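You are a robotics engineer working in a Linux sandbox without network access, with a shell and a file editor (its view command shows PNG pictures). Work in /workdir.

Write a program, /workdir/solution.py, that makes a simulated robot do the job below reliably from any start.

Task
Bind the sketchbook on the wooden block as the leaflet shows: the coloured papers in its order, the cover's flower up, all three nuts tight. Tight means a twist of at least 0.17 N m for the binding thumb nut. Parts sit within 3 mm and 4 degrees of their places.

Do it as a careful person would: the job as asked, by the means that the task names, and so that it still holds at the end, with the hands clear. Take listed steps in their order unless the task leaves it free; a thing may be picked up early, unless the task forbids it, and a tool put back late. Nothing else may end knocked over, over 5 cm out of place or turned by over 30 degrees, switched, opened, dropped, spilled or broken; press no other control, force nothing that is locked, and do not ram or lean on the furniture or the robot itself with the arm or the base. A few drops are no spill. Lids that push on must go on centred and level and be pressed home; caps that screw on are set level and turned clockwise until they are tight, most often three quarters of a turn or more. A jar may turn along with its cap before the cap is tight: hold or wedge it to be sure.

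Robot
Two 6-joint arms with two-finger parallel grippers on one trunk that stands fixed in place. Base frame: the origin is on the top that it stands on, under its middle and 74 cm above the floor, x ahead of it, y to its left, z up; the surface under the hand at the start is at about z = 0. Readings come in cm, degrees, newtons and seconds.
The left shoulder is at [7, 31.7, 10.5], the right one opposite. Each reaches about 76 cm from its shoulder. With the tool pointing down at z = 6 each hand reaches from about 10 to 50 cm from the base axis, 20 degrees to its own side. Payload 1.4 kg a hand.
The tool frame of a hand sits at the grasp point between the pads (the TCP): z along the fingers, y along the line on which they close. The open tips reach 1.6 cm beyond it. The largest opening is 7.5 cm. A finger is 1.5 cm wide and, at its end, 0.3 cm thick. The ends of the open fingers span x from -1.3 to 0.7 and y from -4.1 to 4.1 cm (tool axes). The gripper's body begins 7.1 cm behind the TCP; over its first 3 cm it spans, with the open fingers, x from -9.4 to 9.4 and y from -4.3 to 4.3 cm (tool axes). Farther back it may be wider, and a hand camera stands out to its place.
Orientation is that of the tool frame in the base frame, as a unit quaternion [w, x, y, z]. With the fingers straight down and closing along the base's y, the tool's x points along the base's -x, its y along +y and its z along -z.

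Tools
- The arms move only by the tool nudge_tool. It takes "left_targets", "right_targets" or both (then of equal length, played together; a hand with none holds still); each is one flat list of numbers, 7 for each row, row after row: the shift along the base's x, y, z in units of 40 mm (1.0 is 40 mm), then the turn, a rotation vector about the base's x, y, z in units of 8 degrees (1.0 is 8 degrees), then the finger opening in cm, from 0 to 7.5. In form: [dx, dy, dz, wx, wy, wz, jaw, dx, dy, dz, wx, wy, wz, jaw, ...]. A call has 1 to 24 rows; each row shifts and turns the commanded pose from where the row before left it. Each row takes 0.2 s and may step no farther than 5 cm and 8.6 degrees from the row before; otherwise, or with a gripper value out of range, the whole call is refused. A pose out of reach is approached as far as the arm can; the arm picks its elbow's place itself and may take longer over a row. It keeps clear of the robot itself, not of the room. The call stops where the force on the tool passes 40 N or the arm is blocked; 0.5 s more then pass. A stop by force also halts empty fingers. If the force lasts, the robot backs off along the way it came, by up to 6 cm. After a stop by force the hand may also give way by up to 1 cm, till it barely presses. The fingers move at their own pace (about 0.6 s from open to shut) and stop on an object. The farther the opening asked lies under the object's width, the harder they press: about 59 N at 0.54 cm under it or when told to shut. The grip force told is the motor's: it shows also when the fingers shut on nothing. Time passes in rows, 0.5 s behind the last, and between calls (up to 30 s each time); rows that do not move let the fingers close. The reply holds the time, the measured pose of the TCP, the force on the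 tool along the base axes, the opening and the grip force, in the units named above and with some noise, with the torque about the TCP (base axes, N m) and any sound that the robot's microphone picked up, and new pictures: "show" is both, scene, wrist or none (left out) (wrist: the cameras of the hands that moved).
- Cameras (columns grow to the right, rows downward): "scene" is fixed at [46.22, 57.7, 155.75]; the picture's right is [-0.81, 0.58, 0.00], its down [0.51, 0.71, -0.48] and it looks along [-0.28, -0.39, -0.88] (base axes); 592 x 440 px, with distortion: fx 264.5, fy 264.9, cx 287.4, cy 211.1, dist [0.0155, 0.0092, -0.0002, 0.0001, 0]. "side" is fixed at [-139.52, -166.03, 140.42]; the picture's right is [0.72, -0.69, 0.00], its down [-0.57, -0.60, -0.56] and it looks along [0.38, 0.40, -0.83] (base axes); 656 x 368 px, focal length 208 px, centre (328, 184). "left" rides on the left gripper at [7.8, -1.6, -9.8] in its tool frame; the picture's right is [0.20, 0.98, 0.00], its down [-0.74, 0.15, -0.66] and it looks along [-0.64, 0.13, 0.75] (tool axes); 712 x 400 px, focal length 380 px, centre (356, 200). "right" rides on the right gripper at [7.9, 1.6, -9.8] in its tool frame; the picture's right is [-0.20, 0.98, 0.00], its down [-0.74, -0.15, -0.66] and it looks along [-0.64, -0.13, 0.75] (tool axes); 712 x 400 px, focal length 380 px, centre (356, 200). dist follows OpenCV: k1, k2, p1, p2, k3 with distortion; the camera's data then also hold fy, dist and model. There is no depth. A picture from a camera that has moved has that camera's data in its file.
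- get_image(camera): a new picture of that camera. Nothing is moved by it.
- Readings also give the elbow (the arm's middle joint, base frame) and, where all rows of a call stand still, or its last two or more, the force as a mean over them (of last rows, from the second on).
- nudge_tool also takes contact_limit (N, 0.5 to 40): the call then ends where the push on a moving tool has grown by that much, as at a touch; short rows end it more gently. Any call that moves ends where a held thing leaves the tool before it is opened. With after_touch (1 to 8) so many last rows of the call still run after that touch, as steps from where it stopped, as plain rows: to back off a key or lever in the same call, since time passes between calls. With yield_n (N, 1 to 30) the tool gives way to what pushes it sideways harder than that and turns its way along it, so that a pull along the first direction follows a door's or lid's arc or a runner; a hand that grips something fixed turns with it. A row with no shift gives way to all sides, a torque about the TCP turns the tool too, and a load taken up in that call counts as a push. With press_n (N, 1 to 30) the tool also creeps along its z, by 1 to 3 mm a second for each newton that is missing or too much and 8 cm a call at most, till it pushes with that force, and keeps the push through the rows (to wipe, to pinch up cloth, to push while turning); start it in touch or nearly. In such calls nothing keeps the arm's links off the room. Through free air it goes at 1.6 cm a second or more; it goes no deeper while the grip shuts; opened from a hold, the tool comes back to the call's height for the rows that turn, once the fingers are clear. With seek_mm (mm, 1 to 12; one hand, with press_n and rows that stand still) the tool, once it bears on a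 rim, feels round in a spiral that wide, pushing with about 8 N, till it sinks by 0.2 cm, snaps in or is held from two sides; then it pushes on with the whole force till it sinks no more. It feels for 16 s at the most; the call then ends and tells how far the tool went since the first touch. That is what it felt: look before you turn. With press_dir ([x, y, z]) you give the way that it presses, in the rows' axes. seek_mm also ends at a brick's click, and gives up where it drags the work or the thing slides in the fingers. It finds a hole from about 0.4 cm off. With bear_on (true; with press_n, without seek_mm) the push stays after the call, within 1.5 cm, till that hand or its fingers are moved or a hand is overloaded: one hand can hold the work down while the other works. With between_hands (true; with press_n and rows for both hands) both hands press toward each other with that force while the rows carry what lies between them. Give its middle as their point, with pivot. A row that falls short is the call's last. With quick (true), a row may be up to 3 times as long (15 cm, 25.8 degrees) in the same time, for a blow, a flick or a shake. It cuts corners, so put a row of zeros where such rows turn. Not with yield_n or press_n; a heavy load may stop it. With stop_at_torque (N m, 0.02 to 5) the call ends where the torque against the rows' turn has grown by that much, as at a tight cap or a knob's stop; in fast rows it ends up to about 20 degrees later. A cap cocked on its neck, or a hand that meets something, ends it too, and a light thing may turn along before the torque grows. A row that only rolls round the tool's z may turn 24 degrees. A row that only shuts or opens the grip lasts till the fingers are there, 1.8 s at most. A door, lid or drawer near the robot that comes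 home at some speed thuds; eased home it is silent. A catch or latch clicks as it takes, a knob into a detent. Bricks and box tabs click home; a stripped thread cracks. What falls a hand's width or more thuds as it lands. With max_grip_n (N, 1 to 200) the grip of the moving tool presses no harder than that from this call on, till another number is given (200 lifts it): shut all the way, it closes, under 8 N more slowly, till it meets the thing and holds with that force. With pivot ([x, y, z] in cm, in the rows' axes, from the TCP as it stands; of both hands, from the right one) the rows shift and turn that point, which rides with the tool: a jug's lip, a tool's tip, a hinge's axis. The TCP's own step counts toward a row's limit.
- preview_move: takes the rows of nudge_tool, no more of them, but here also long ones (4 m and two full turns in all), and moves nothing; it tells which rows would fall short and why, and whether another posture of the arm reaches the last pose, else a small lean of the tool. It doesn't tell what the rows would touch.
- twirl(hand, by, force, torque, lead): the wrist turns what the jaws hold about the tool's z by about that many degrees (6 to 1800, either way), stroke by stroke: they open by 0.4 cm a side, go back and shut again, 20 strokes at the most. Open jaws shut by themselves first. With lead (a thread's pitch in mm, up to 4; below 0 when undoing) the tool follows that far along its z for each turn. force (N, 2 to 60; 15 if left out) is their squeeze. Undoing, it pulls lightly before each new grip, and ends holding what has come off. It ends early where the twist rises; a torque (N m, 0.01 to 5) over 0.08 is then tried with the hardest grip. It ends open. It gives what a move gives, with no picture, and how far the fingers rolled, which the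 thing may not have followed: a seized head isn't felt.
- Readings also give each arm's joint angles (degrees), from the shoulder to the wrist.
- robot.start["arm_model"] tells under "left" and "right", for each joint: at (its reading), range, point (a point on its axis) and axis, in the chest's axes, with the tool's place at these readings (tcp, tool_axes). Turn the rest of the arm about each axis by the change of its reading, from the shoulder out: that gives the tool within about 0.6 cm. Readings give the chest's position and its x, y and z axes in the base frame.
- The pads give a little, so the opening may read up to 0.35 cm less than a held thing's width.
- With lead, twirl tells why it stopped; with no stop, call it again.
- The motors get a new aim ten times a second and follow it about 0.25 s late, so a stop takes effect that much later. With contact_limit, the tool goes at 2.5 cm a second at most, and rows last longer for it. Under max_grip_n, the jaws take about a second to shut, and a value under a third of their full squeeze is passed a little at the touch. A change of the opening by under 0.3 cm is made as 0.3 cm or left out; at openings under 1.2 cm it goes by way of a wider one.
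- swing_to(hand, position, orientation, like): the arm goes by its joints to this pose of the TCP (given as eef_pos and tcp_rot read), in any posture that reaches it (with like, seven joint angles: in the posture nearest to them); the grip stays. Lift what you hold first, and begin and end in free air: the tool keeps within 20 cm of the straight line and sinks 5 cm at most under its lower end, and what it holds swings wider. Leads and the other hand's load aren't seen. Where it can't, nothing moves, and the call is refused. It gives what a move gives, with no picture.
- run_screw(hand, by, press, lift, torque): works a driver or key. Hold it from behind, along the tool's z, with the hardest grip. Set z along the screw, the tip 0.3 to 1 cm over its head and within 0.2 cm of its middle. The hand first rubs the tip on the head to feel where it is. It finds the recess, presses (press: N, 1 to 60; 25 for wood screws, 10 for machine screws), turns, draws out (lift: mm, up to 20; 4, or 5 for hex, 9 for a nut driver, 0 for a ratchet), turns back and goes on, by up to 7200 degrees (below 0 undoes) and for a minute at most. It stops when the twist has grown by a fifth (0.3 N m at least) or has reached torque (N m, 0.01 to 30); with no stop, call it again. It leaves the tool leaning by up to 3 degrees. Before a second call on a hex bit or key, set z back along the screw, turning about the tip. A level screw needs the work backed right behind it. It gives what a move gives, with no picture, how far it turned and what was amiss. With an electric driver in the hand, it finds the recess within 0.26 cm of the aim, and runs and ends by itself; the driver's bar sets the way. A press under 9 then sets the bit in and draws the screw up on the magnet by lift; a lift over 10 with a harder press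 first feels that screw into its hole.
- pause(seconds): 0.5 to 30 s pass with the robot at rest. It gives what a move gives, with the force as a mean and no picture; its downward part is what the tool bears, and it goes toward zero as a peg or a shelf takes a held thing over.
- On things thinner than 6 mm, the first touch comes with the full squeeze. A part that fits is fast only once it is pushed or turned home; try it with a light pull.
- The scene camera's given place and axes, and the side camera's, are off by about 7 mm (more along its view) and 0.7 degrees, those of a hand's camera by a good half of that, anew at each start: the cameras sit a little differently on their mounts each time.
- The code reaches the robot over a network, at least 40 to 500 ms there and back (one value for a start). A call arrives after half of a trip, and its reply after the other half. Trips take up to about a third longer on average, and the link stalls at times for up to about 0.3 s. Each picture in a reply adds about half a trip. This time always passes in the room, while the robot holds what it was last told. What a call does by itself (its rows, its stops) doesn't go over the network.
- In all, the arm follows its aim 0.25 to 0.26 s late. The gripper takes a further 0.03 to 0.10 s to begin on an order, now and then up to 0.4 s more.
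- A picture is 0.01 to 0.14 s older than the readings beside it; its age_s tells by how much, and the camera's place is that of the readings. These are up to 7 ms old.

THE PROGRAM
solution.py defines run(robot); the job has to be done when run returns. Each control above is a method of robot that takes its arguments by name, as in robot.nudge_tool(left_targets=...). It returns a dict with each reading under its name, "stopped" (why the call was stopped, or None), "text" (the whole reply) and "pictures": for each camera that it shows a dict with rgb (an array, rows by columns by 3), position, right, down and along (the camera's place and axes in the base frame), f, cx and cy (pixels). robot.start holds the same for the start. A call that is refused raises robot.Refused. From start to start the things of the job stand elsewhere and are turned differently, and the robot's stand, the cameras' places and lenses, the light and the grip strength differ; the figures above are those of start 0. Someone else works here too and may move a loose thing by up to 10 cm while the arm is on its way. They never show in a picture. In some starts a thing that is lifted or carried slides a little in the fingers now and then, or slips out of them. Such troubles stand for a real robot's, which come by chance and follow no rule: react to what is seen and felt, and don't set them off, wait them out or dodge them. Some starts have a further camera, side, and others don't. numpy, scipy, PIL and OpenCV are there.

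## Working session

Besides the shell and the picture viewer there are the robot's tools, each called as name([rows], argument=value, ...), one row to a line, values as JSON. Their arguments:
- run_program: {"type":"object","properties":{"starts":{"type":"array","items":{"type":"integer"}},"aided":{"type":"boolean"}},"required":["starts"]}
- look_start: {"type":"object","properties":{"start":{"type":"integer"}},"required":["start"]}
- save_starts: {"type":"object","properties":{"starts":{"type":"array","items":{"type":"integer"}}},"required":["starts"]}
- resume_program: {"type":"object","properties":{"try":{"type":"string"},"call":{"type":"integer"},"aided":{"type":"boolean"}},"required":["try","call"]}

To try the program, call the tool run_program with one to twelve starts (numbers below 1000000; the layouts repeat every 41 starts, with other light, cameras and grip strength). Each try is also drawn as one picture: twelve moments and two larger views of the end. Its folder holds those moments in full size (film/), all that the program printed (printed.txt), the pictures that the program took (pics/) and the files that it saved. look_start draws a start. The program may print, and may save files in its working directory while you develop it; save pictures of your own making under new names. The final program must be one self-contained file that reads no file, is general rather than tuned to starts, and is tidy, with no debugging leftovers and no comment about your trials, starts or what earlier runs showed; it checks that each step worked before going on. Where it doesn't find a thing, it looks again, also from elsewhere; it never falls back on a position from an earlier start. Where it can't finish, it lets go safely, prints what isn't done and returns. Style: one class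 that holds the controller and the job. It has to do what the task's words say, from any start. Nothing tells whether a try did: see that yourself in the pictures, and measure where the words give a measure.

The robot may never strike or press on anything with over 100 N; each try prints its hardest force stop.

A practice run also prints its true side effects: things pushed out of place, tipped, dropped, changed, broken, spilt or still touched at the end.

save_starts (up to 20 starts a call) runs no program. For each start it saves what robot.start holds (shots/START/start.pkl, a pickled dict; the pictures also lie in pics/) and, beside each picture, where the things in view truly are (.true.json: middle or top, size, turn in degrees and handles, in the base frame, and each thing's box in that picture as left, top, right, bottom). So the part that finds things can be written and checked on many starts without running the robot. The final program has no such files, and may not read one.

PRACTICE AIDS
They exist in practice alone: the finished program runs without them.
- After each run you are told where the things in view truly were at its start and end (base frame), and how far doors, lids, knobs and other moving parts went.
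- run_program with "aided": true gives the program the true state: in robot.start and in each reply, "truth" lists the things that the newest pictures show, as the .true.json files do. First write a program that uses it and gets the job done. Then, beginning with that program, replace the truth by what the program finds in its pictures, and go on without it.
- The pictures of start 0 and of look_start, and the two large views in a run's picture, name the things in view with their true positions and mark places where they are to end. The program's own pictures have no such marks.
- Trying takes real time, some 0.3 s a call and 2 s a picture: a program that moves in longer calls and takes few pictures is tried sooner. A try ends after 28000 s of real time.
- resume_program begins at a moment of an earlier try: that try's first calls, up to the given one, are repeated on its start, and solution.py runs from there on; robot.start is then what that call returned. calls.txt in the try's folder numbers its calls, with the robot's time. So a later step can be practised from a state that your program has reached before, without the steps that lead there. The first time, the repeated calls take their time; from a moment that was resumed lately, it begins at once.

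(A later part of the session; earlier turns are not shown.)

```bash
cd /workdir && sed -n 1,430p src/e_job.py
```

```text
    # What the hands hold.

    def hold_at(self, hand, goal):
        """The TCP's pose that puts what the hand holds at the goal."""
        return goal @ inverse(self.held[hand][1])

    def note_held(self, hand, pose):
        self.held[hand] = (self.held[hand][0], inverse(self.tool(hand)) @ pose)

    def take(self, hand, name):
        self.held[hand] = (name, inverse(self.tool(hand)) @ self.pose_of(name))
        self.held_width[hand] = self.state[hand + "_width"]
        self.poses.pop(name, None)

    def let_go(self, hand, opening, lands=None):
        name = self.held[hand][0]
        self.poses[name] = self.pose_of(name) if lands is None else lands
        del self.held[hand]
        self.jaws(hand, opening)

    def lose(self, hand):
        name = self.held[hand][0]
        self.last_seen[name] = self.pose_of(name)
        del self.held[hand]
        return self.Failed("the %s slipped out of the %s hand" % (name, hand))

    def forget(self, name):
        if name in self.poses:
            self.last_seen[name] = self.poses.pop(name)

    # Getting to know the table.

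    def survey_left(self):
        """Finds the board and the loose parts, and calibrates the left arm on the board."""
        with suppress(self.Short):
            self.lift(LEFT, 4, pace=1.5)
        views = []
        for posture in SURVEY[LEFT]:
            self.swing(LEFT, posture)
            views.append(self.look(LEFT))
        if len(self.sightings[LEFT]) < 4:
            raise self.Failed("the left camera did not find the board")
        self.sort_sheets([view for view in views if view.located])
        self.detect(["bar"], views)
        self.detect(NUTS, views)
        self.park(LEFT)
        self.prior[RIGHT][:2] = carry(motion(self.model[LEFT][:6]), np.subtract(FOOT[RIGHT], FOOT[LEFT]))[:2]
        self.prior[RIGHT][5] = self.model[LEFT][5]
        self.doubt[RIGHT][:2] = 2.5
        self.model[RIGHT] = self.prior[RIGHT].copy()
        self.covariance[RIGHT] = np.diag(self.doubt[RIGHT] ** 2)

    def survey_right(self):
        """Calibrates the right arm on the board."""
        with suppress(self.Short):
            self.step(RIGHT, np.array([-2.0, 0, 3.0, 0, 0, 0]))
        for posture in SURVEY[RIGHT]:
            self.swing(RIGHT, posture)
            self.look(RIGHT)
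        self.park(RIGHT)
        if len(self.sightings[RIGHT]) < 3:
            raise self.Failed("the right camera did not find the board")

    def sort_sheets(self, views):
        """Tells by their colours which cover or paper stands in which slot."""
        scene, tints = self.scene(), []
        for name, slot in self.slots.items():
            points = carry(slot, np.vstack([sheet_points(1) + [0, 0, side * thickness(name) / 2] for side in (-1, 1)]))
            colours = np.vstack([lookup(view.image, project(view, points))[
                in_sight(view, points) & ~hidden(scene, view.camera[:3, 3], points)] for view in views])
            if len(colours) < 30:
                raise self.Failed("the racks were not seen well enough")
            tints.append(tint(colours))
        thick = [[thickness(name)] for name in ORDER]
        misfit = cdist(list(TINTS.values()), tints - np.mean(tints, 0)) + 99 * cdist(thick, thick)
        self.slots = {name: self.slots[ORDER[k]] for name, k in zip(ORDER, linear_sum_assignment(misfit)[1])}
        self.poses.update(self.slots)

    def candidates(self, name, shape, views, ways, spots):
        """The resting poses that best match the edges in the views, well apart from each other."""
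        scene, found = self.scene([name]), []
        spots = spots[distances(scene[1:], spots + [0, 0, 1]) > 0.5]
        spots = spots[distances(KEEP_OUT[1:], spots + [0, 0, 1]) > 1.8]
        visible = [in_sight(view, spots + [0, 0, 1]) for view in views]
        for view, seen in zip(views, visible):
            seen[seen] = ~hidden(scene[1:], view.camera[:3, 3], spots[seen] + [0, 0, 1])
        for way in ways:
            points, directions = outline(shape, carry(inverse(way), [0.0, 0, 40]), 1.5)
            poses = np.tile(way, (len(spots), 1, 1))
            poses[:, :3, 3] += spots
            total = np.zeros(len(spots))
            for view, seen in zip(views, visible):
                score = edge_score(view, poses[seen], points, directions, 4 if name in NUTS else 8)
                total[seen] += np.maximum(score / len(points) - 0.15, 0)
            found += [(total[k], poses[k]) for k in np.argsort(-total)[:300] if total[k] > 0]
        return apart([pose for _, pose in sorted(found, key=lambda option: -option[0])], 8)

    def detect(self, names, views):
        """Searches the views for parts of one kind and notes where they are."""
        name, views, fits = names[0], [view for view in views if view.located], []
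        if name in NUTS:
            shape, share, points = NUT_FROM_AFAR, 0.78, 20
            fit_near = partial(self.sight_nut, along=(0.2, 0.2, 0.1), tilt=8)
        else:
            shape, share, points = self.shapes[name], 0.75, 60
            fit_near = partial(self.sight, doubt=spread(0.5, (5, 5, 3)), tries=1000, step=0.5)
        fresh = [unexplained(view, self.scene()) for view in views]
        for ways, spots in resting_ways(name):
            for pose in self.candidates(name, shape, fresh, ways, spots):
                near = [view for view in views if in_sight(view, pose[None, :3, 3])[0]]
                fit = near and fit_near(near, name, shape=shape, expected=pose)
                if (fit and fit.share > share and fit.matched > points * min(len(views), 3)
                        and (name not in NUTS or max(abs(slant(view, fit.pose) - 90) for view in near) > 12)):
                    fits.append(fit)
            if fits and name not in NUTS:
                break
        for fit in sorted(fits, key=lambda fit: -fit.share):
            missing = [name for name in names if name not in self.poses]
            known = [self.poses[name][:3, 3] for name in NUTS if name in self.poses]
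            if missing and (name not in NUTS or all(norm(fit.pose[:3, 3] - other) > 1.5 for other in known)):
                level = shift(*fit.pose[:3, 3]) @ turn(x=0 if fit.pose[2, 2] > 0 else 180)
                self.poses[missing[0]] = level if name in NUTS and abs(fit.pose[2, 2]) > 0.978 else fit.pose

    def detect_sheet(self, name, views):
        """Searches the views for a sheet that has left its slot and may lean on other things in any way."""
        views, scene = [view for view in views if view.located], self.scene()
        poses = search_anywhere([unexplained(view, scene) for view in views], sheet_shape(0),
                                fallen_sheets(self.last_seen[name][:3, 3], self.random))
        fits = [self.sight(views, name, spread(0.8, 6), expected=pose, tries=2000, step=0.5) for pose in poses]
        fits.append(self.sight(views, name, spread((0.5, 2, 0.1), (0.3, 1.5, 3)), expected=self.slots[name],
                               tries=2000, step=0.5))
        fits = [fit for fit in fits if fit.share > 0.8 and fit.matched > 100
                and (distances(scene, carry(fit.pose, sheet_points(1))) < 0).mean() < 0.25]
        if fits:
            self.poses[name] = max(fits, key=lambda fit: fit.share * fit.matched).pose
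            self.tumbled.add(name)

    def outlooks(self, place):
        """Postures from which the left camera sees a place from a few sides."""
        tilts, spins = self.random.uniform(-DEG, DEG, (2, 800, 1)) * [[[0, 0, 0, 32, 0, 0]], [[0, 0, 0, 0, 0, 180]]]
        cameras = (shift(*place) @ motion(self.random.permutation(spins)) @ motion(tilts) @ motion(spins)
                   @ DOWN @ shift(0, 0, -36) @ turn(x=-13))
        joints, chosen = self.solve(LEFT, cameras @ inverse(MOUNT[LEFT])), []
        for k in np.flatnonzero(supple(joints) & (joint_room(joints) > 10)):
            if (len(chosen) < 3 and all(norm(cameras[k, :3, 3] - cameras[other, :3, 3]) > 12 for other in chosen)
                    and self.clearance(LEFT, joints[k:k + 1]) > 4):
                chosen.append(k)
        return list(joints[chosen])

    def find(self, name):
        """Looks for a part from several sides of where it was last, and then all round."""
        def remoteness(posture):
            local = carry(inverse(self.true_camera(LEFT, self.model[LEFT], np.array(posture, float))), place)
            return norm(local[:2] * [1, 1.8]) / max(local[2], 1)

        views, detect = [], partial(self.detect_sheet, name) if name in ORDER else partial(self.detect, [name])
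        guess = self.random.uniform((-22, -32), (4, 40))
        place = np.r_[self.last_seen[name][:2, 3] if name in self.last_seen else guess, 3]
        self.jaws(LEFT, WIDEST)
        self.park(RIGHT)
        self.trim[LEFT] = np.eye(4)
        for posture in self.outlooks(place) + sorted(SURVEY[LEFT], key=remoteness):
            if self.clearance(LEFT, np.array([posture], float)) > 1:
                with suppress(self.Failed):
                    self.swing(LEFT, posture)
                views.append(self.look(LEFT))
                if len(views) in ((4, 6, 9) if name in ORDER else (2, 3, 5, 9)):
                    detect(views)
                if name in self.poses:
                    return
        detect(views)
        if name not in self.poses:
            raise self.Failed("the %s was not found" % name)

    # Picking things up from above with the left hand.

    def roomiest(self, options, opening, goals=lambda choice: [], without=(), extra=(), shut=None, wanted=0.55):
        """Of (cost, TCP pose, choice) options, the choice that the left hand can come down on with most room."""
        best, chosen, things = -99, None, self.scene(without) + list(extra)
        within_reach = joint_room(self.solve(LEFT, np.reshape([tool for _, tool, _ in options], (-1, 4, 4)))) > 2
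        for cost, tool, choice in sorted(compress(options, within_reach), key=lambda option: option[0]):
            if -cost < best:
                break
            tools = [tool, shift(0, 0, 0.5) @ tool, tool @ shift(0, 0, -2.5), tool @ shift(0, 0, -APPROACH),
                     shift(0, 0, 4) @ tool]
            joints = self.solve(LEFT, tools + goals(choice))
            room = joint_room(joints).min()
            if room > 2:
                free = self.clearance(LEFT, joints[:5], opening, without=without, extra=extra)
                if shut and free.min() > -0.2:
                    free = np.append(free, self.clearance(LEFT, joints[5:6], shut, without=without) - 0.1)
                between = carry(tool, [(0, -1, 0.8), (0, 1, 0.8), (1, 0, 0.8)])
                blind = np.mean([hidden(things, (pose @ MOUNT[LEFT])[:3, 3], between) for pose in tools[2:4]])
                score = (min(room - 8, 0) / 4 + min(room - 40, 0) / 100 + 4 * min(free[1:].min() - wanted, 0)
                         - 4 * blind - cost)
                if free.min() > -0.08 and score > best and not self.meets_itself(joints[[3, 2, 1, 4]], opening):
                    best, chosen = score, choice
        return chosen

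    def vary(self, name):
        """A random cost that grows with the misses, so that another grasp is tried."""
        return self.random.uniform(0, self.misses[name])

    def choose_grasp(self, name, grasps, goals=(), without=(), extra=()):
        """The part's pose, turned in its symmetry, and a grasp that can both fetch it and put it at the goals."""
        poses = [self.poses[name] @ turn(z=yaw) for yaw in LOOSE[name].turns]
        options = [(cost + self.vary(name), pose @ grasp, (pose, grasp)) for cost, grasp in grasps for pose in poses]
        options = [option for option in options if abs(option[1][2, 1]) < 0.3 or name not in NUTS]
        return self.roomiest(options, LOOSE[name].opening, lambda choice: [goal @ choice[1] for goal in goals],
                             without=(name, *without), extra=extra, wanted=0.55 + self.misses[name] / 4)

    def still_there(self, name):
        """Looks at a part that is about to be grasped, unless something hides it; tells if it lies as expected."""
        view, expected = self.look(LEFT), self.poses[name]
        if len(seen_edges(view, self.shapes[name], expected, self.scene([name]), 0.2)[0]) < 30:
            return True
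        if name in NUTS:
            fit = self.sight_nut([view], name, (0.3, 0.3, 0.1), 0.3, tries=1500, step=0.2)
            # A nut's distance is poorly seen, but it cannot lie deeper than what bears it.
            sunk = NUT_HEIGHT / 2 - 0.05 - distances(GROUND, fit.pose[None, :3, 3])[0]
            ray = view.camera[:3, 3] - fit.pose[:3, 3]
            fit.pose[:3, 3] += max(sunk, 0) * ray / ray[2]
        else:
            fit = self.sight([view], name, spread((0.3, 0.3, 0.1), (1, 1, 2)), tries=1500, step=0.2)
        if fit.share < 0.6 or fit.matched < 15:
            self.forget(name)
            return False
        self.poses[name] = fit.pose
        return fit.pose[:3, 2] @ expected[:3, 2] > 0

    def grasp(self, name, grasp):
        """Takes a part where it lies; looks twice on the way, as it may have been moved."""
        part = LOOSE[name]
        self.misses[name] += 1
        self.jaws(LEFT, part.opening)
        self.travel(LEFT, self.poses[name] @ grasp @ shift(0, 0, -APPROACH))
        for back in (2.2, 0):
            if not self.still_there(name):
                break
            self.line(LEFT, self.poses[name] @ grasp @ shift(0, 0, -back), pace=0.8, within=0.07 + back / 20,
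                      contact_limit=12)
        else:
            if part.width - 0.45 < self.jaws(LEFT, 0, max_grip_n=part.force) < part.width + 0.3:
                self.misses[name] = 0
                self.take(LEFT, name)
                self.lift(LEFT, 4)
                return True
            self.jaws(LEFT, part.opening)
            self.forget(name)
        self.back_off(LEFT, 3)
        return False

    def fetch(self, name, goals=()):
        """Takes a part so that it can be put at the goals; one that lies awkwardly is first moved."""
        for _ in range(8):
            if LEFT in self.held and self.held[LEFT][1][2, 2] < -0.7:
                return
            if LEFT in self.held:
                self.put_down()
            if name not in self.poses:
                self.find(name)
            choice = self.choose_grasp(name, LOOSE[name].fitting, goals)
            if choice and choice[0][2, 2] > 0.96:
                self.poses[name] = choice[0]
                self.grasp(name, choice[1])
            elif not self.set_aside(name):
                self.forget(name)
                raise self.Failed("there is no way to grasp the " + name)
        raise self.Failed("the %s could not be picked up" % name)

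    def set_aside(self, name):
        """Moves a part to a free place on the board; tells whether there was a way to."""
        choice = self.choose_grasp(name, LOOSE[name].moving)
        if choice is None:
            return name in NUTS and self.shove(name)
        self.poses[name] = choice[0]
        if self.grasp(name, choice[1]):
            self.put_down()
        return True

    def shove(self, name):
        """Pushes a nut that cannot be grasped to where there is more room; tells whether there was a way to."""
        place, options, foot = self.poses[name][:3, 3], [], motion(self.model[LEFT][:6])
        things = self.scene([name]) + placed(foot, ARM_BASE) + KEEP_OUT[1:]
        for yaw, far in product(range(0, 360, 15), (5, 9)):
            ways = np.linspace(0, far, 4)[:, None] * np.r_[-turn(z=yaw)[:3, 0], 0, 0, 0]
            path = place + ways[:, :3]
            free = distances(things, path + [0, 0, 0.9])
            if free.min() > min(free[0], NUT_RADIUS) - 0.1 and path[-1, 1] < 40:
                room = min(distances(things[1:], path[-1:] + [0, 0, 3])[0], norm(path[-1, :2] - foot[:2, 3]) - 9)
                for side, lean in product((0, -12, 12, -24, 24, -32, 32, -38, 38), (0, 15)):
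                    fork = turn(z=yaw) @ shift(2.3, 0, -0.2) @ turn(x=side) @ pinch(0, lean)
                    joints = self.solve(LEFT, motion(ways) @ shift(*place) @ fork)
                    if (joint_room(joints).min() > 3
                            and self.clearance(LEFT, joints, FORK_OPENING, without=[name]).min() > 0):
                        options.append((max(6 - room, 0) + abs(side) / 60 + self.vary(name), shift(*place) @ fork,
                                        (fork, motion(ways[-1]))))
        choice = options and self.roomiest(options, FORK_OPENING, without=[name])
        if not choice:
            return False
        fork, way = choice
        self.misses[name] += 1
        self.jaws(LEFT, FORK_OPENING)
        self.travel(LEFT, shift(*place) @ fork @ shift(0, 0, -APPROACH))
        if self.still_there(name):
            start = shift(*self.poses[name][:3, 3]) @ fork
            self.line(LEFT, start, pace=0.8, contact_limit=10)
            self.line(LEFT, way @ start, pace=0.5, corrections=0, contact_limit=10)
            self.back_off(LEFT, 4)
            self.poses[name] = way @ self.poses[name]
        self.forget(name)
        return True

    def put_down(self):
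        """Sets the part in the left hand on a free place, as nearly upright as the hand can lean."""
        def standing(lean):
            height = part.under * abs(np.cos(lean * DEG)) + part.half * abs(np.sin(lean * DEG))
            return shift(0, 0, BOARD_TOP + height) @ turn(y=lean)

        name, in_hand = self.held[LEFT]
        part, things, options = LOOSE[name], self.scene([name, "board"]) + board_shape()[1:], []
        room = distances(things, np.array([(x, y, 2) for x, y in SPARE_PLACES]))
        for k, lean, yaw in product(np.argsort(-room)[:4], set(part.leans), range(-180, 180, 20)):
            place = shift(*SPARE_PLACES[k], 0) @ turn(z=yaw)
            goal = shift(0, 0, 0.1) @ place @ standing(lean)
            tool = goal @ inverse(in_hand)
            cost = abs(lean) / 10 + 5 * (1 + tool[2, 2]) + max(10 - room[k], 0) / 2
            if tool[2, 2] < -0.5:
                options.append((cost, tool, (goal, place @ standing(90 * int(lean / 80)))))
        choice = options and self.roomiest(options, part.opening, without=[name])
        if not choice:
            raise self.Failed("there is no free place for the " + name)
        self.travel(LEFT, self.hold_at(LEFT, shift(0, 0, 3) @ choice[0]), pace=2.5)
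        self.note_held(LEFT, self.watch_held(0.2, 3))
        self.line(LEFT, self.hold_at(LEFT, shift(0, 0, 0.5) @ choice[0]), pace=0.6)
        self.lift(LEFT, -0.55, pace=0.2)
        self.let_go(LEFT, part.opening, choice[1])
        self.back_off(LEFT, 4)
        if name in NUTS:
            fit = self.sight_nut([self.look(LEFT)], name, (0.6, 0.6, 0.05), 1, tries=3000)
        else:
            fit = self.sight([self.look(LEFT)], name, spread((0.6, 0.6, 0.05), (1, 1, 4)), tries=3000)
        self.poses[name] = fit.pose
        if fit.share < 0.6:
            self.forget(name)

    def align(self, hand, goal, watch, within, lever=PITCH, rounds=6):
        """Brings what the hand holds to the goal; watch gives the pose at which it is seen."""
        for attempt in range(rounds + 1):
            pose = watch()
            self.note_held(hand, pose)
            rest = gap(pose, goal)
            off = np.abs(rest[:2]).max() + lever * abs(rest[5])
            if off < within and abs(rest[2]) < 0.15 or attempt == rounds or norm(rest[:2]) > 3:
                break
            way = self.way_to(hand, self.hold_at(hand, goal))
            self.step(hand, way * (1 if norm(rest[:3]) > 0.3 else 0.7), pace=0.6)
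        if off > 0.6:
            raise self.Failed("the %s could not be lined up" % self.held[hand][0])

    def slip_in(self, hand, goal, watch, points, below):
        """Lowers a part until these points of it are below a height.

        A sheet that stays on the posts' tips is rubbed round on them; a stiff part is raised and aimed anew."""
        self.line(hand, self.hold_at(hand, goal), pace=0.2, corrections=0)
        for radius in (0.2, 0.35, 0.2, 0):
            pose = watch()
            self.note_held(hand, pose)
            if carry(pose, points)[:, 2].max() < below:
                return
            aside = gap(pose, goal) * [1, 1, 0, 0, 0, 1]
            if radius and self.held[hand][0] in ORDER:
                angles = np.linspace(0, 2 * np.pi, 11)
                circle = np.vstack([(0, 0), radius * np.c_[np.cos(angles), np.sin(angles)], (0, 0)])
                self.step(hand, aside)
                self.play(hand, [np.r_[change, 0, 0, 0, 0] for change in np.diff(circle, axis=0)])
            elif radius:
                self.step(hand, aside + [0, 0, 0.9, 0, 0, 0], pace=0.4)
                self.lift(hand, -0.9, pace=0.2)
        raise self.Failed("the %s did not slip into its place" % self.held[hand][0])

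    def sight_widely(self, view, name, doubt, wide, least, shape=None, step=0.2):
        """A part's pose; it is sought more widely where it is not plainly seen at the expected place."""
        fit = self.sight([view], name, doubt, shape, tries=2000, step=step)
        if fit.share < 0.7:
            pinched = [inverse(in_hand)[:3, 3] for held, in_hand in self.held.values() if held == name]
            wider = self.sight([view], name, wide, shape, tries=10000, step=step, pivot=sum(pinched, np.zeros(3)))
            fit = wider if wider.share > fit.share + 0.12 else fit
        if fit.share < least:
            raise self.Failed("the %s is not seen where it should be" % name)
        return fit.pose

    def watch_held(self, along, about_):
        """Where the left camera sees the part in the left hand; it may have slid in the fingers."""
        name = self.held[LEFT][0]
        turns = np.array([1, 1, 0.01 if name in NUTS else 1])
        return self.sight_widely(self.look(LEFT), name, spread(along, about_ * turns), spread(0.4, 8 * turns), 0.45)

    def watch_posts(self):
        """Looks down on the block and notes where the posts' tips are."""
        self.travel(LEFT, WATCH @ inverse(MOUNT[LEFT]), pace=2.5 if LEFT in self.held else 3.5)
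        if LEFT not in self.held:
            self.jaws(LEFT, WIDEST)
        view = self.look(LEFT)
        self.poses["bar"] = SEAT
        self.poses["bar"] = self.sight_widely(view, "bar", spread((0.12, 0.12, 0.01), (0.01, 0.01, 0.5)),
                                              spread((0.6, 0.15, 0.01), (0.01, 0.01, 1)), 0.4, TIPS, 0.06)
        return view

    # The post bar.

    def seat_bar(self):
        self.fetch("bar", [SEAT, shift(0, 0, 3) @ SEAT])
        self.travel(LEFT, self.hold_at(LEFT, shift(0, 0, 3) @ SEAT), pace=2.5)
        self.align(LEFT, shift(0, 0, 1.5) @ SEAT, partial(self.watch_held, 0.3, 2), 0.15)
        closely = partial(self.watch_held, 0.1, 0.5)
        self.align(LEFT, shift(0, 0, 0.65) @ SEAT, closely, 0.06)
        self.slip_in(LEFT, shift(0, 0, -0.25) @ SEAT, closely, [(0, -PITCH, 0), (0, PITCH, 0)], SEAT[2, 3] + 0.22)
        self.let_go(LEFT, LOOSE["bar"].opening, SEAT)
        self.back_off(LEFT, 4)
        fit = self.sight([self.look(LEFT)], "bar", spread(0.2, 2), tries=1500)
        self.poses["bar"] = fit.pose
        rest = gap(SEAT, fit.pose)
        if fit.share < 0.55:
            self.forget("bar")
        if fit.share < 0.55 or norm(rest[:2]) > 0.3 or rest[2] > 0.2 or norm(rest[3:]) > 3 * DEG:
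            raise self.Failed("the bar does not sit in its groove")

    def clear_nuts(self):
```

```bash
cd /workdir && sed -n 430,860p src/e_job.py
```

```text
    def clear_nuts(self):
        """Moves the nuts that the finished stack would put out of reach."""
        for name in NUTS * 3:
            if name in self.poses and not self.choose_grasp(name, LOOSE[name].fitting, without=ORDER, extra=FINISHED):
                self.set_aside(name)
                if name not in self.poses:
                    self.find(name)

    # The covers and papers.

    def draw_sheet(self, name):
        """The left hand takes a sheet: by its inner top corner in the rack, or where it can if it has fallen."""
        if name not in self.poses:
            self.find(name)
        opening = self.pinch_fallen(name) if name in self.tumbled else self.pinch_racked(name)
        if thickness(name) / 3 < self.jaws(LEFT, 0, max_grip_n=200) < 1:
            self.take(LEFT, name)
            way = self.way_up(self.pose_of(name))
            if self.through(LEFT, way, pace=1.2, contact_limit=9 + 3 * self.misses[name]):
                return
            self.line(LEFT, way[0], corrections=0, contact_limit=9)
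            self.let_go(LEFT, opening)
        self.jaws(LEFT, opening)
        raise self.give_up(name)

    def give_up(self, name):
        self.back_off(LEFT, APPROACH)
        self.forget(name)
        self.misses[name] += 1
        return self.Failed("the left hand did not get the " + name)

    def resight(self, name, doubt, least):
        fit = self.sight([self.look(LEFT)], name, doubt)
        if fit.share < least:
            self.forget(name)
            raise self.Failed("the %s is not where it was" % name)
        self.poses[name] = fit.pose
        return fit.pose

    def pinch_racked(self, name):
        """Brings the open fingers round the corner of a sheet in its slot; gives their opening."""
        above = self.poses[name] @ SHEET_GRASP[LEFT] @ shift(0, 0, -APPROACH)
        leaning = about(above[:3, 3], np.arange(13)[:, None] * [0, 0, 0, 0, -DEG, 0]) @ above
        self.jaws(LEFT, SHEET_OPENING)
        self.travel(LEFT, leaning[np.argmax(np.minimum(joint_room(self.solve(LEFT, leaning)), 10))])
        pose = self.resight(name, spread((0.02, 0.05, 0.15), (0.3, 1.5, 0.1)), 0.6)
        self.line(LEFT, pose @ SHEET_GRASP[LEFT], pace=1)
        return SHEET_OPENING

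    def pinch_fallen(self, name):
        """Brings the open fingers round the edge of a fallen sheet, scooping it up if need be; gives their opening."""
        choice = self.choose_pinch(name)
        if choice is None:
            self.drag_sheet(name)
            self.find(name)
            choice = self.choose_pinch(name)
        if choice is None:
            self.forget(name)
            raise self.Failed("there is no way to grasp the " + name)
        opening, grasp, entry, rise = choice
        self.jaws(LEFT, opening)
        self.travel(LEFT, self.poses[name] @ entry @ shift(0, 0, -APPROACH))
        for back in (3.3, 0):
            pose = self.resight(name, spread(0.15, 0.7), 0.65)
            if not self.line(LEFT, pose @ entry @ shift(0, 0, -back), pace=1, within=0.08, contact_limit=10):
                raise self.give_up(name)
        if not np.allclose(entry, grasp):
            self.poses[name] = pose @ rise
            if not self.line(LEFT, pose @ rise @ grasp, pace=0.4, corrections=0, contact_limit=12):
                raise self.give_up(name)
        return opening

    def drag_sheet(self, name):
        """Slides a sheet that lies flat on the board until it overhangs the board's near edge."""
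        x, y, z = self.poses[name][:3, 3]
        way = np.array([-19.6 - x, np.clip(y, 20, 28) - y, 0, 0, 0, 0])
        tools = [shift(x, y, z + thickness(name) / 2) @ pinch(0, lean, yaw)
                 for lean in (0, 15) for yaw in range(0, 360, 20)]
        options = [(5 * tool[2, 2], tool, tool) for tool in tools]
        tool = self.roomiest(options, 2, lambda start: [motion(way) @ start], [name])
        if tool is not None and BOARD_TOP < z < 2.2 and x < -6 and y > -15:
            self.jaws(LEFT, 2)
            self.travel(LEFT, shift(0, 0, 3) @ tool)
            self.line(LEFT, shift(0, 0, 0.4) @ tool, pace=0.6)
            self.play(LEFT, [np.zeros(6)] * 6, press_n=4, press_dir=[0, 0, -1])
            self.step(LEFT, way, pace=0.6, press_n=4, press_dir=[0, 0, -1])
            self.lift(LEFT, 4)
            self.poses[name] = motion(way) @ self.poses[name]
        self.forget(name)

    def choose_pinch(self, name):
        """For a fallen sheet: a jaw opening, a grasp, the way into it and how the sheet rises meanwhile."""
        pose, thick = self.poses[name], thickness(name)
        for opening, pitches in ((2.2, (0,)), (1.4, (0,)), (SHEET_OPENING, (12, 21, 28, 35))):
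            options, balls = [], hand_balls(LEFT, opening)
            for (cost, grasp, depth), pitch in product(EDGE_PINCHES, pitches):
                if pitch or depth > -0.5:
                    entry, rise = scoop(pose, grasp, depth, pitch, (opening - thick) / 2 - 0.25)
                    if (distances(self.shapes[name], carry(entry, balls[:, :3])) - balls[:, 3]).min() > 0:
                        options.append((cost + pitch / 20 + self.vary(name), pose @ entry,
                                        (opening, grasp, entry, rise)))
            choice = self.roomiest(options, opening, lambda choice: [pose @ choice[3] @ choice[1]], [name], shut=thick)
            if choice:
                return choice
        return None

    def way_up(self, sheet):
        """The left TCP's poses that lift a sheet above the rack, leaning it no more than the arm needs."""
        way, leans, foot = [self.tool(LEFT)], np.arange(41), np.r_[sheet[:2, 3], BOARD_TOP]
        for up in range(2, 17, 2):
            tools = shift(0, 0, up) @ about(foot, leans[:, None] * [0, 0, 0, 0, -DEG, 0]) @ way[0]
            joints = self.solve(LEFT, tools)
            room = joint_room(joints)
            best = np.argmin(leans + 3 * np.maximum(13 - room, 0) + 99 * (leans > 3 * up - 4))
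            if room[best] > 1 and self.room_among([], LEFT, joints[[best]], 0, None, self.joints(RIGHT), True) > 1:
                way.append(tools[best])
                leans = leans[best:]
        return way

    def meeting(self, name, giver, hold, grasp, places=MEETINGS):
        """A place at which the other hand can see a held sheet and take it by the grasp, and its pose for seeing it."""
        taker = OTHER[giver]
        ours, theirs = hand_balls(giver, SHEET_OPENING), hand_balls(taker, SHEET_OPENING)
        if (cdist(carry(hold, ours[:, :3]), carry(grasp, theirs[:, :3])) - ours[:, 3:] - theirs[:, 3]).min() < 0.8:
            return None
        giving = self.solve(giver, places[:, None] @ np.array([hold, off_sheet(hold)]))
        within_reach = joint_room(giving).min(1) > 8
        places, giving = places[within_reach], giving[within_reach]
        for side in (1, -1) if len(places) else ():
            view = grasp @ shift(1.1, 10 * side, -1.5) @ turn(y=23)
            taking = self.solve(taker, places[:, None] @ np.array([grasp, grasp @ shift(0, 0, -5), view]))
            joints = np.concatenate([giving, taking], 1)
            room = np.where(supple(joints), joint_room(joints), 0).min(1)
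            for k in np.argsort(-room)[:min(20, (room > 8).sum())]:
                sheet = placed(places[k], self.shapes[name])
                if (self.clearance(taker, taking[k], SHEET_OPENING, None, [name], sheet, giving[k, 0]).min() > 0.8
                        and self.clearance(giver, giving[k], SHEET_OPENING, None, [name], (), taking[k, 0]).min() > 0.8
                        and self.clearance(giver, giving[k, :1], 0, (name, inverse(hold)), facing=PARKED[taker]) > 2):
                    return places[k], grasp, view
        return None

    def plan_pass(self, name, giver):
        """The other hand takes its usual grasp if it can, and else one from which the giver can take its own."""
        taker, hold = OTHER[giver], inverse(self.held[giver][1])
        plan = (self.meeting(name, giver, hold, SHEET_GRASP[taker], HANDOVER[None])
                or self.meeting(name, giver, hold, SHEET_GRASP[taker]))
        if plan:
            return plan
        for grasp in self.random.permutation([grasp for cost, grasp, _ in EDGE_PINCHES if cost < 0.35])[:120]:
            option = self.meeting(name, giver, hold, grasp)
            if option and self.meeting(name, taker, grasp, SHEET_GRASP[giver]):
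                return option
            plan = plan or option
        if not plan:
            raise self.Failed("the hands cannot meet at the " + name)
        return plan

    def pass_sheet(self, name):
        """The free hand looks at the sheet in the other hand and takes it over."""
        (giver, (_, in_hand)), = self.held.items()
        taker = OTHER[giver]
        if name != "front cover" and inverse(in_hand)[1, 3] * SHEET_GRASP[giver][1, 3] < 0:
            self.held[giver] = (name, in_hand @ turn(x=180))
        self.jaws(taker, SHEET_OPENING)
        self.park(taker)
        place, grasp, view = self.plan_pass(name, giver)
        self.travel(giver, self.hold_at(giver, place), pace=2.5)
        self.travel(taker, self.pose_of(name) @ view, within=1)
        view = self.look(taker)
        pose = self.sight_widely(view, name, spread(0.6, 3), spread(1, (4, 4, 20)), 0.5, step=0.25)
        self.note_held(giver, right_way_round(view, name, pose) if name in self.tumbled else pose)
        self.tumbled.discard(name)
        if not close(place, self.pose_of(name), 3, 15):
            return
        self.travel(taker, pose @ grasp @ shift(0, 0, -5))
        self.line(taker, pose @ grasp, pace=1, within=0.2)
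        if self.jaws(taker, 0, max_grip_n=200) < thickness(name) / 3:
            self.jaws(taker, SHEET_OPENING)
            self.back_off(taker, 5)
            raise self.Failed("the %s hand missed the %s" % (taker, name))
        self.take(taker, name)
        hold = inverse(self.held.pop(giver)[1])
        self.jaws(giver, SHEET_OPENING)
        self.step(giver, gap(pose @ hold, pose @ off_sheet(hold)))

    def fetch_sheet(self, name):
        """Gets a sheet into the right hand, by the edge that will overhang the block."""
        if RIGHT in self.held:
            self.travel(RIGHT, self.hold_at(RIGHT, HANDOVER), pace=2.5)
        elif LEFT not in self.held:
            self.draw_sheet(name)
        for _ in range(8):
            if RIGHT in self.held and close(np.eye(4), self.held[RIGHT][1] @ SHEET_GRASP[RIGHT], 2, 15):
                return
            self.pass_sheet(name)
        raise self.Failed("the %s did not get into the right hand" % name)

    def watch_sheet(self, name, along, about_):
        shape = self.shapes[name] + holes(SHEET_HOLES, thickness(name))
        return self.sight_widely(self.snap(LEFT), name, spread(along, about_), spread(1, 6), 0.45, shape, 0.25)

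    def thread_sheet(self, name, stack):
        """The right hand slips the sheet over the posts while the left camera watches from above."""
        self.watch_posts()
        bar, thick = self.poses["bar"], thickness(name)
        tips = carry(bar, [0, 0, POST_TOP])[2]
        drop = np.clip(tips - 1 - thick - stack, 0.2, 1.2)
        tilt = np.arcsin((1.55 - drop) / (SHEET_WIDTH / 2 + SHEET_HOLES)) / DEG
        closely = partial(self.watch_sheet, name, 0.15, 0.7)

        def over(posts, height, lean=tilt):
            return shift(0, 0, height + thick / 2 - posts[2, 3]) @ posts @ turn(y=lean) @ shift(-SHEET_HOLES, 0, 0)

        self.travel(RIGHT, self.hold_at(RIGHT, over(bar, tips + 3)), pace=2.5)
        self.align(RIGHT, over(bar, tips + 1.2), partial(self.watch_sheet, name, 0.6, 3), 0.3)
        self.align(RIGHT, over(bar, tips + 0.35), closely, 0.07)
        self.slip_in(RIGHT, over(bar, tips - 0.8), closely, [(SHEET_HOLES, 0, -thick / 2)], tips - 0.25)
        for height in np.linspace(tips - 0.8, stack + drop, int((tips - 0.8 - stack - drop) / 1.2) + 2)[1:]:
            self.line(RIGHT, self.hold_at(RIGHT, over(SEAT, height)), pace=0.3, corrections=0)
            self.note_held(RIGHT, closely())
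        self.threaded.append(name)
        self.under_sheet = True
        self.let_go(RIGHT, thick + 0.7, over(SEAT, stack, 0))

    def leave_sheet(self):
        """Draws the right fingers out sideways from a sheet on the posts, and raises them."""
        for ahead in (0, 0.4, 0.8):
            inside = carry(self.tool(RIGHT), [0.7, 0, FINGERTIP])[1] + SHEET_LENGTH / 2
            with suppress(self.Short):
                self.step(RIGHT, np.array([ahead, -inside - 0.9, 0, 0, 0, 0]), pace=0.6)
                break
        else:
            raise self.Failed("the right hand did not get out from under the sheet")
        self.under_sheet = False
        self.lift(RIGHT, 4)

    def lay_sheet(self, name):
        stack = BLOCK_TOP + sum(thickness(below) for below in ORDER[:ORDER.index(name)])
        if name not in self.threaded:
            self.fetch_sheet(name)
            self.thread_sheet(name, stack)
        if self.under_sheet:
            self.leave_sheet()
        self.park(RIGHT)
        pose, top = self.watch_sheet(name, (0.15, 0.15, 0.2), (0.5, 1.5, 0.5)), stack + thickness(name)
        if carry(pose, [SHEET_HOLES, 0, thickness(name) / 2])[2] > top + 0.5:
            self.poses[name] = pose
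            self.tamp(top)
            raise self.Failed("the %s had not slid down" % name)
        del self.poses[name]
        self.poses["stack"] = shift(pose[0, 3], pose[1, 3], (BLOCK_TOP + top) / 2) @ turn(z=heading(pose))
        self.shapes["stack"] = sheet_shape(top - BLOCK_TOP)

    def tamp(self, top):
        """Pushes whatever hangs on the posts down with the shut left fingers."""
        self.jaws(LEFT, 0.3)
        for y in (-PITCH / 2, PITCH / 2):
            above = shift(GROOVE_X, y, STACK_TOP + 2.5) @ pinch(0, 10, 0)
            self.travel(LEFT, above)
            self.lift(LEFT, top - STACK_TOP - 2.7, pace=0.3, contact_limit=10)
            self.line(LEFT, above)
        self.watch_posts()

    # The spine strip.

    def lay_strip(self):
        if "strip" not in self.threaded:
            self.thread_strip()
        fit = self.sight([self.watch_posts()], "strip", spread((0.1, 0.1, 0.15), 0.5))
        if fit.share < 0.6:
            self.threaded.remove("strip")
            self.forget("strip")
            raise self.Failed("the strip does not lie on the cover")
        self.poses["strip"] = fit.pose

    def thread_strip(self):
        if LEFT not in self.held:
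            self.watch_posts()
        bar = self.poses["bar"]
        tips = carry(bar, [0, 0, POST_TOP])[2]

        def over(height):
            return shift(0, 0, height + STRIP_THICK / 2 - bar[2, 3]) @ bar @ turn(y=-4)

        closely = partial(self.watch_held, 0.1, 0.5)
        self.fetch("strip", [over(STACK_TOP), over(tips + 2)])
        self.travel(LEFT, self.hold_at(LEFT, over(tips + 2)), pace=2.5)
        self.align(LEFT, over(tips + 1), partial(self.watch_held, 0.3, 2), 0.2)
        self.align(LEFT, over(tips + 0.3), closely, 0.07)
        self.slip_in(LEFT, over(STACK_TOP + 0.2), closely, [(0, 0, -STRIP_THICK / 2)], tips - 0.25)
        self.threaded.append("strip")
        self.let_go(LEFT, 3.2, over(STACK_TOP) @ turn(y=4))
        self.back_off(LEFT, 3)

    # The nuts.

    def start_nut(self, name, post):
        """Sets a nut on a post's tip and gives it a first turn."""
        on_tip = shift(GROOVE_X, post, BLOCK_TOP + POST_TOP + NUT_HEIGHT / 2) @ turn(z=NUT_START)
        self.fetch(name, [on_tip @ shift(0, 0, 2), on_tip @ turn(z=STROKE_END - NUT_START)])
        self.watch_posts()
        tip = carry(self.poses["bar"], [0, post, POST_TOP])
        on_tip[:3, 3] = tip + [0, 0, NUT_HEIGHT / 2]
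        self.travel(LEFT, self.hold_at(LEFT, shift(0, 0, 2) @ on_tip), pace=2.5)
        self.align(LEFT, shift(0, 0, 1) @ on_tip, partial(self.watch_held, 0.15, 1), 0.2, 0)
        closely = partial(self.watch_held, 0.08, 0.3)
        self.align(LEFT, shift(0, 0, 0.4) @ on_tip, closely, 0.06, 0)
        self.slip_in(LEFT, shift(0, 0, -0.5) @ on_tip, closely, [(0, 0, -NUT_HEIGHT / 2)], tip[2] - 0.12)
        tool, self.poses[name] = self.tool(LEFT), shift(0, 0, -0.35) @ on_tip
        del self.held[LEFT]
        self.through(LEFT, [about(tip, [0, 0, 0, 0, 0, yaw * DEG]) @ tool
                            for yaw in np.linspace(0, STROKE_END - NUT_START, 14)], press_n=2, press_dir=[0, 0, -1])
        self.jaws(LEFT, NUT_OPENING)
        fit = self.sight([self.look(LEFT)], name, spread(0.15, (2, 2, 0.01)), tries=1500, step=0.12)
        self.poses[name] = fit.pose
        rest = gap(on_tip, fit.pose)
        if fit.share < 0.55 or norm(rest[:2]) > 0.3 or rest[2] > -0.05 or norm(rest[3:5]) > 8 * DEG:
            if fit.share < 0.55:
                self.forget(name)
            raise self.Failed("the %s did not take to its post" % name)
        self.poses[name] = shift(*fit.pose[:2, 3], NUT_SEAT + 0.2)

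    def on_nut(self, name, yaw):
        """The TCP's pose for turning a nut that sits on its post."""
        return shift(*self.poses[name][:3, 3]) @ turn(z=yaw) @ NUT_GRASP

    def turn_nut(self, name, start, end, **options):
        """Swings the hand about the nut's axis from one heading to another."""
        yaws = np.linspace(start, end, int(abs(end - start) / 8) + 2)
        return self.through(LEFT, [self.on_nut(name, yaw) for yaw in yaws], **options)

    def regrip(self, name, force):
        """Swings the open fingers back, high enough to clear the strip's edges, and shuts them on the nut."""
        self.jaws(LEFT, NUT_OPENING)
        yaw = heading(self.tool(LEFT) @ inverse(NUT_GRASP))
        if norm(gap(self.tool(LEFT), self.on_nut(name, yaw))[:3]) > 2:
            yaw = 0
            self.travel(LEFT, self.on_nut(name, yaw) @ shift(0, 0, -2.5))
            fit = self.sight([self.look(LEFT)], name, spread(0.15, (2, 2, 0.01)), tries=1500, step=0.12)
            if fit.share > 0.7:
                self.poses[name][:2, 3] = fit.pose[:2, 3]
        self.line(LEFT, shift(0, 0, 0.6) @ self.on_nut(name, yaw), pace=0.6, within=0.35, corrections=1)
        self.turn_nut(name, yaw, STROKE_START)
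        self.line(LEFT, self.on_nut(name, STROKE_START), pace=0.4, within=0.1, corrections=2)
        if self.jaws(LEFT, 0, max_grip_n=force) < 1.9:
            self.release_nut()
            raise self.Failed("the fingers missed the " + name)

    def release_nut(self):
        self.jaws(LEFT, NUT_OPENING)
        self.back_off(LEFT, 3)

    def run_down(self, name):
        """Turns a nut stroke by stroke until it begins to press the stack."""
        for _ in range(18):
            self.regrip(name, LOOSE[name].force)
            if not self.turn_nut(name, STROKE_START, STROKE_END, stop_at_torque=0.12):
                self.poses[name][2, 3] = NUT_SEAT + 0.05
                return self.release_nut()
        raise self.Failed("the %s does not run down" % name)

    def tighten(self, name):
        """Turns a nut on in small steps until it is hard on its seat, well beyond the twist that is asked for."""
        for twist in (0.55, 0.55, 0.55, 0.55, 0.45, 0.35):
            self.regrip(name, 50)
            for yaw in range(STROKE_START, STROKE_END, -7):
                self.turn_nut(name, yaw, yaw - 7)
                if self.state["left_ft_torque"][2] > twist:
                    return self.release_nut()
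        raise self.Failed("the %s does not come tight" % name)

    # The whole job.

    def steps(self):
        steps = [("survey", self.survey_left), ("survey", self.survey_right), ("post bar", self.seat_bar),
                 ("clearing the nuts", self.clear_nuts)]
        steps += [(name, partial(self.lay_sheet, name)) for name in ORDER] + [("spine strip", self.lay_strip)]
        for name, post in zip(NUTS, POSTS):
            steps += [(name, partial(self.start_nut, name, post)),
                      ("running down " + name, partial(self.run_down, name))]
        return steps + [("tightening " + name, partial(self.tighten, name)) for name in NUTS]

    def recover(self):
        """Opens empty fingers and raises a hand that is close to something."""
        for hand in [LEFT] if self.under_sheet else FOOT:
            if hand not in self.held and self.opening[hand] < 0.5:
                self.jaws(hand, self.state[hand + "_width"] + 1)
            if not self.parked(hand) and self.clearance(hand, self.joints(hand)[None], load=self.held.get(hand)) < 1:
                with suppress(self.Short):
                    self.lift(hand, 3.5)

    def attempt(self, step):
        for tries_left in range(7, -1, -1):
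            try:
                return step()
            except self.Failed as trouble:
                print("Trouble: %s." % trouble)
                self.recover()
                if not tries_left:
                    raise

    def withdraw(self):
        """Lowers whatever is still held on to what lies below, and takes the hands away."""
        for hand in (RIGHT, LEFT):
            with suppress(self.Failed, self.robot.Refused):
                if hand in self.held:
                    for _ in range(4):
                        self.lift(hand, -max(self.clearance(hand, self.joints(hand)[None], load=self.held[hand])[0], 0))
                    self.let_go(hand, self.state[hand + "_width"] + 1)
                    self.back_off(hand, 4)
                elif hand == RIGHT and self.under_sheet:
                    self.leave_sheet()
                self.park(hand)

    def work(self):
        steps = self.steps()
        try:
            while steps:
                self.attempt(steps[0][1])
                del steps[0]
        except (self.Failed, self.robot.Refused) as trouble:
            print("Stopped, as %s. Not done: %s." % (trouble, ", ".join(title for title, _ in steps)))
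        self.withdraw()


def run(robot):
    Binder(robot).work()
```

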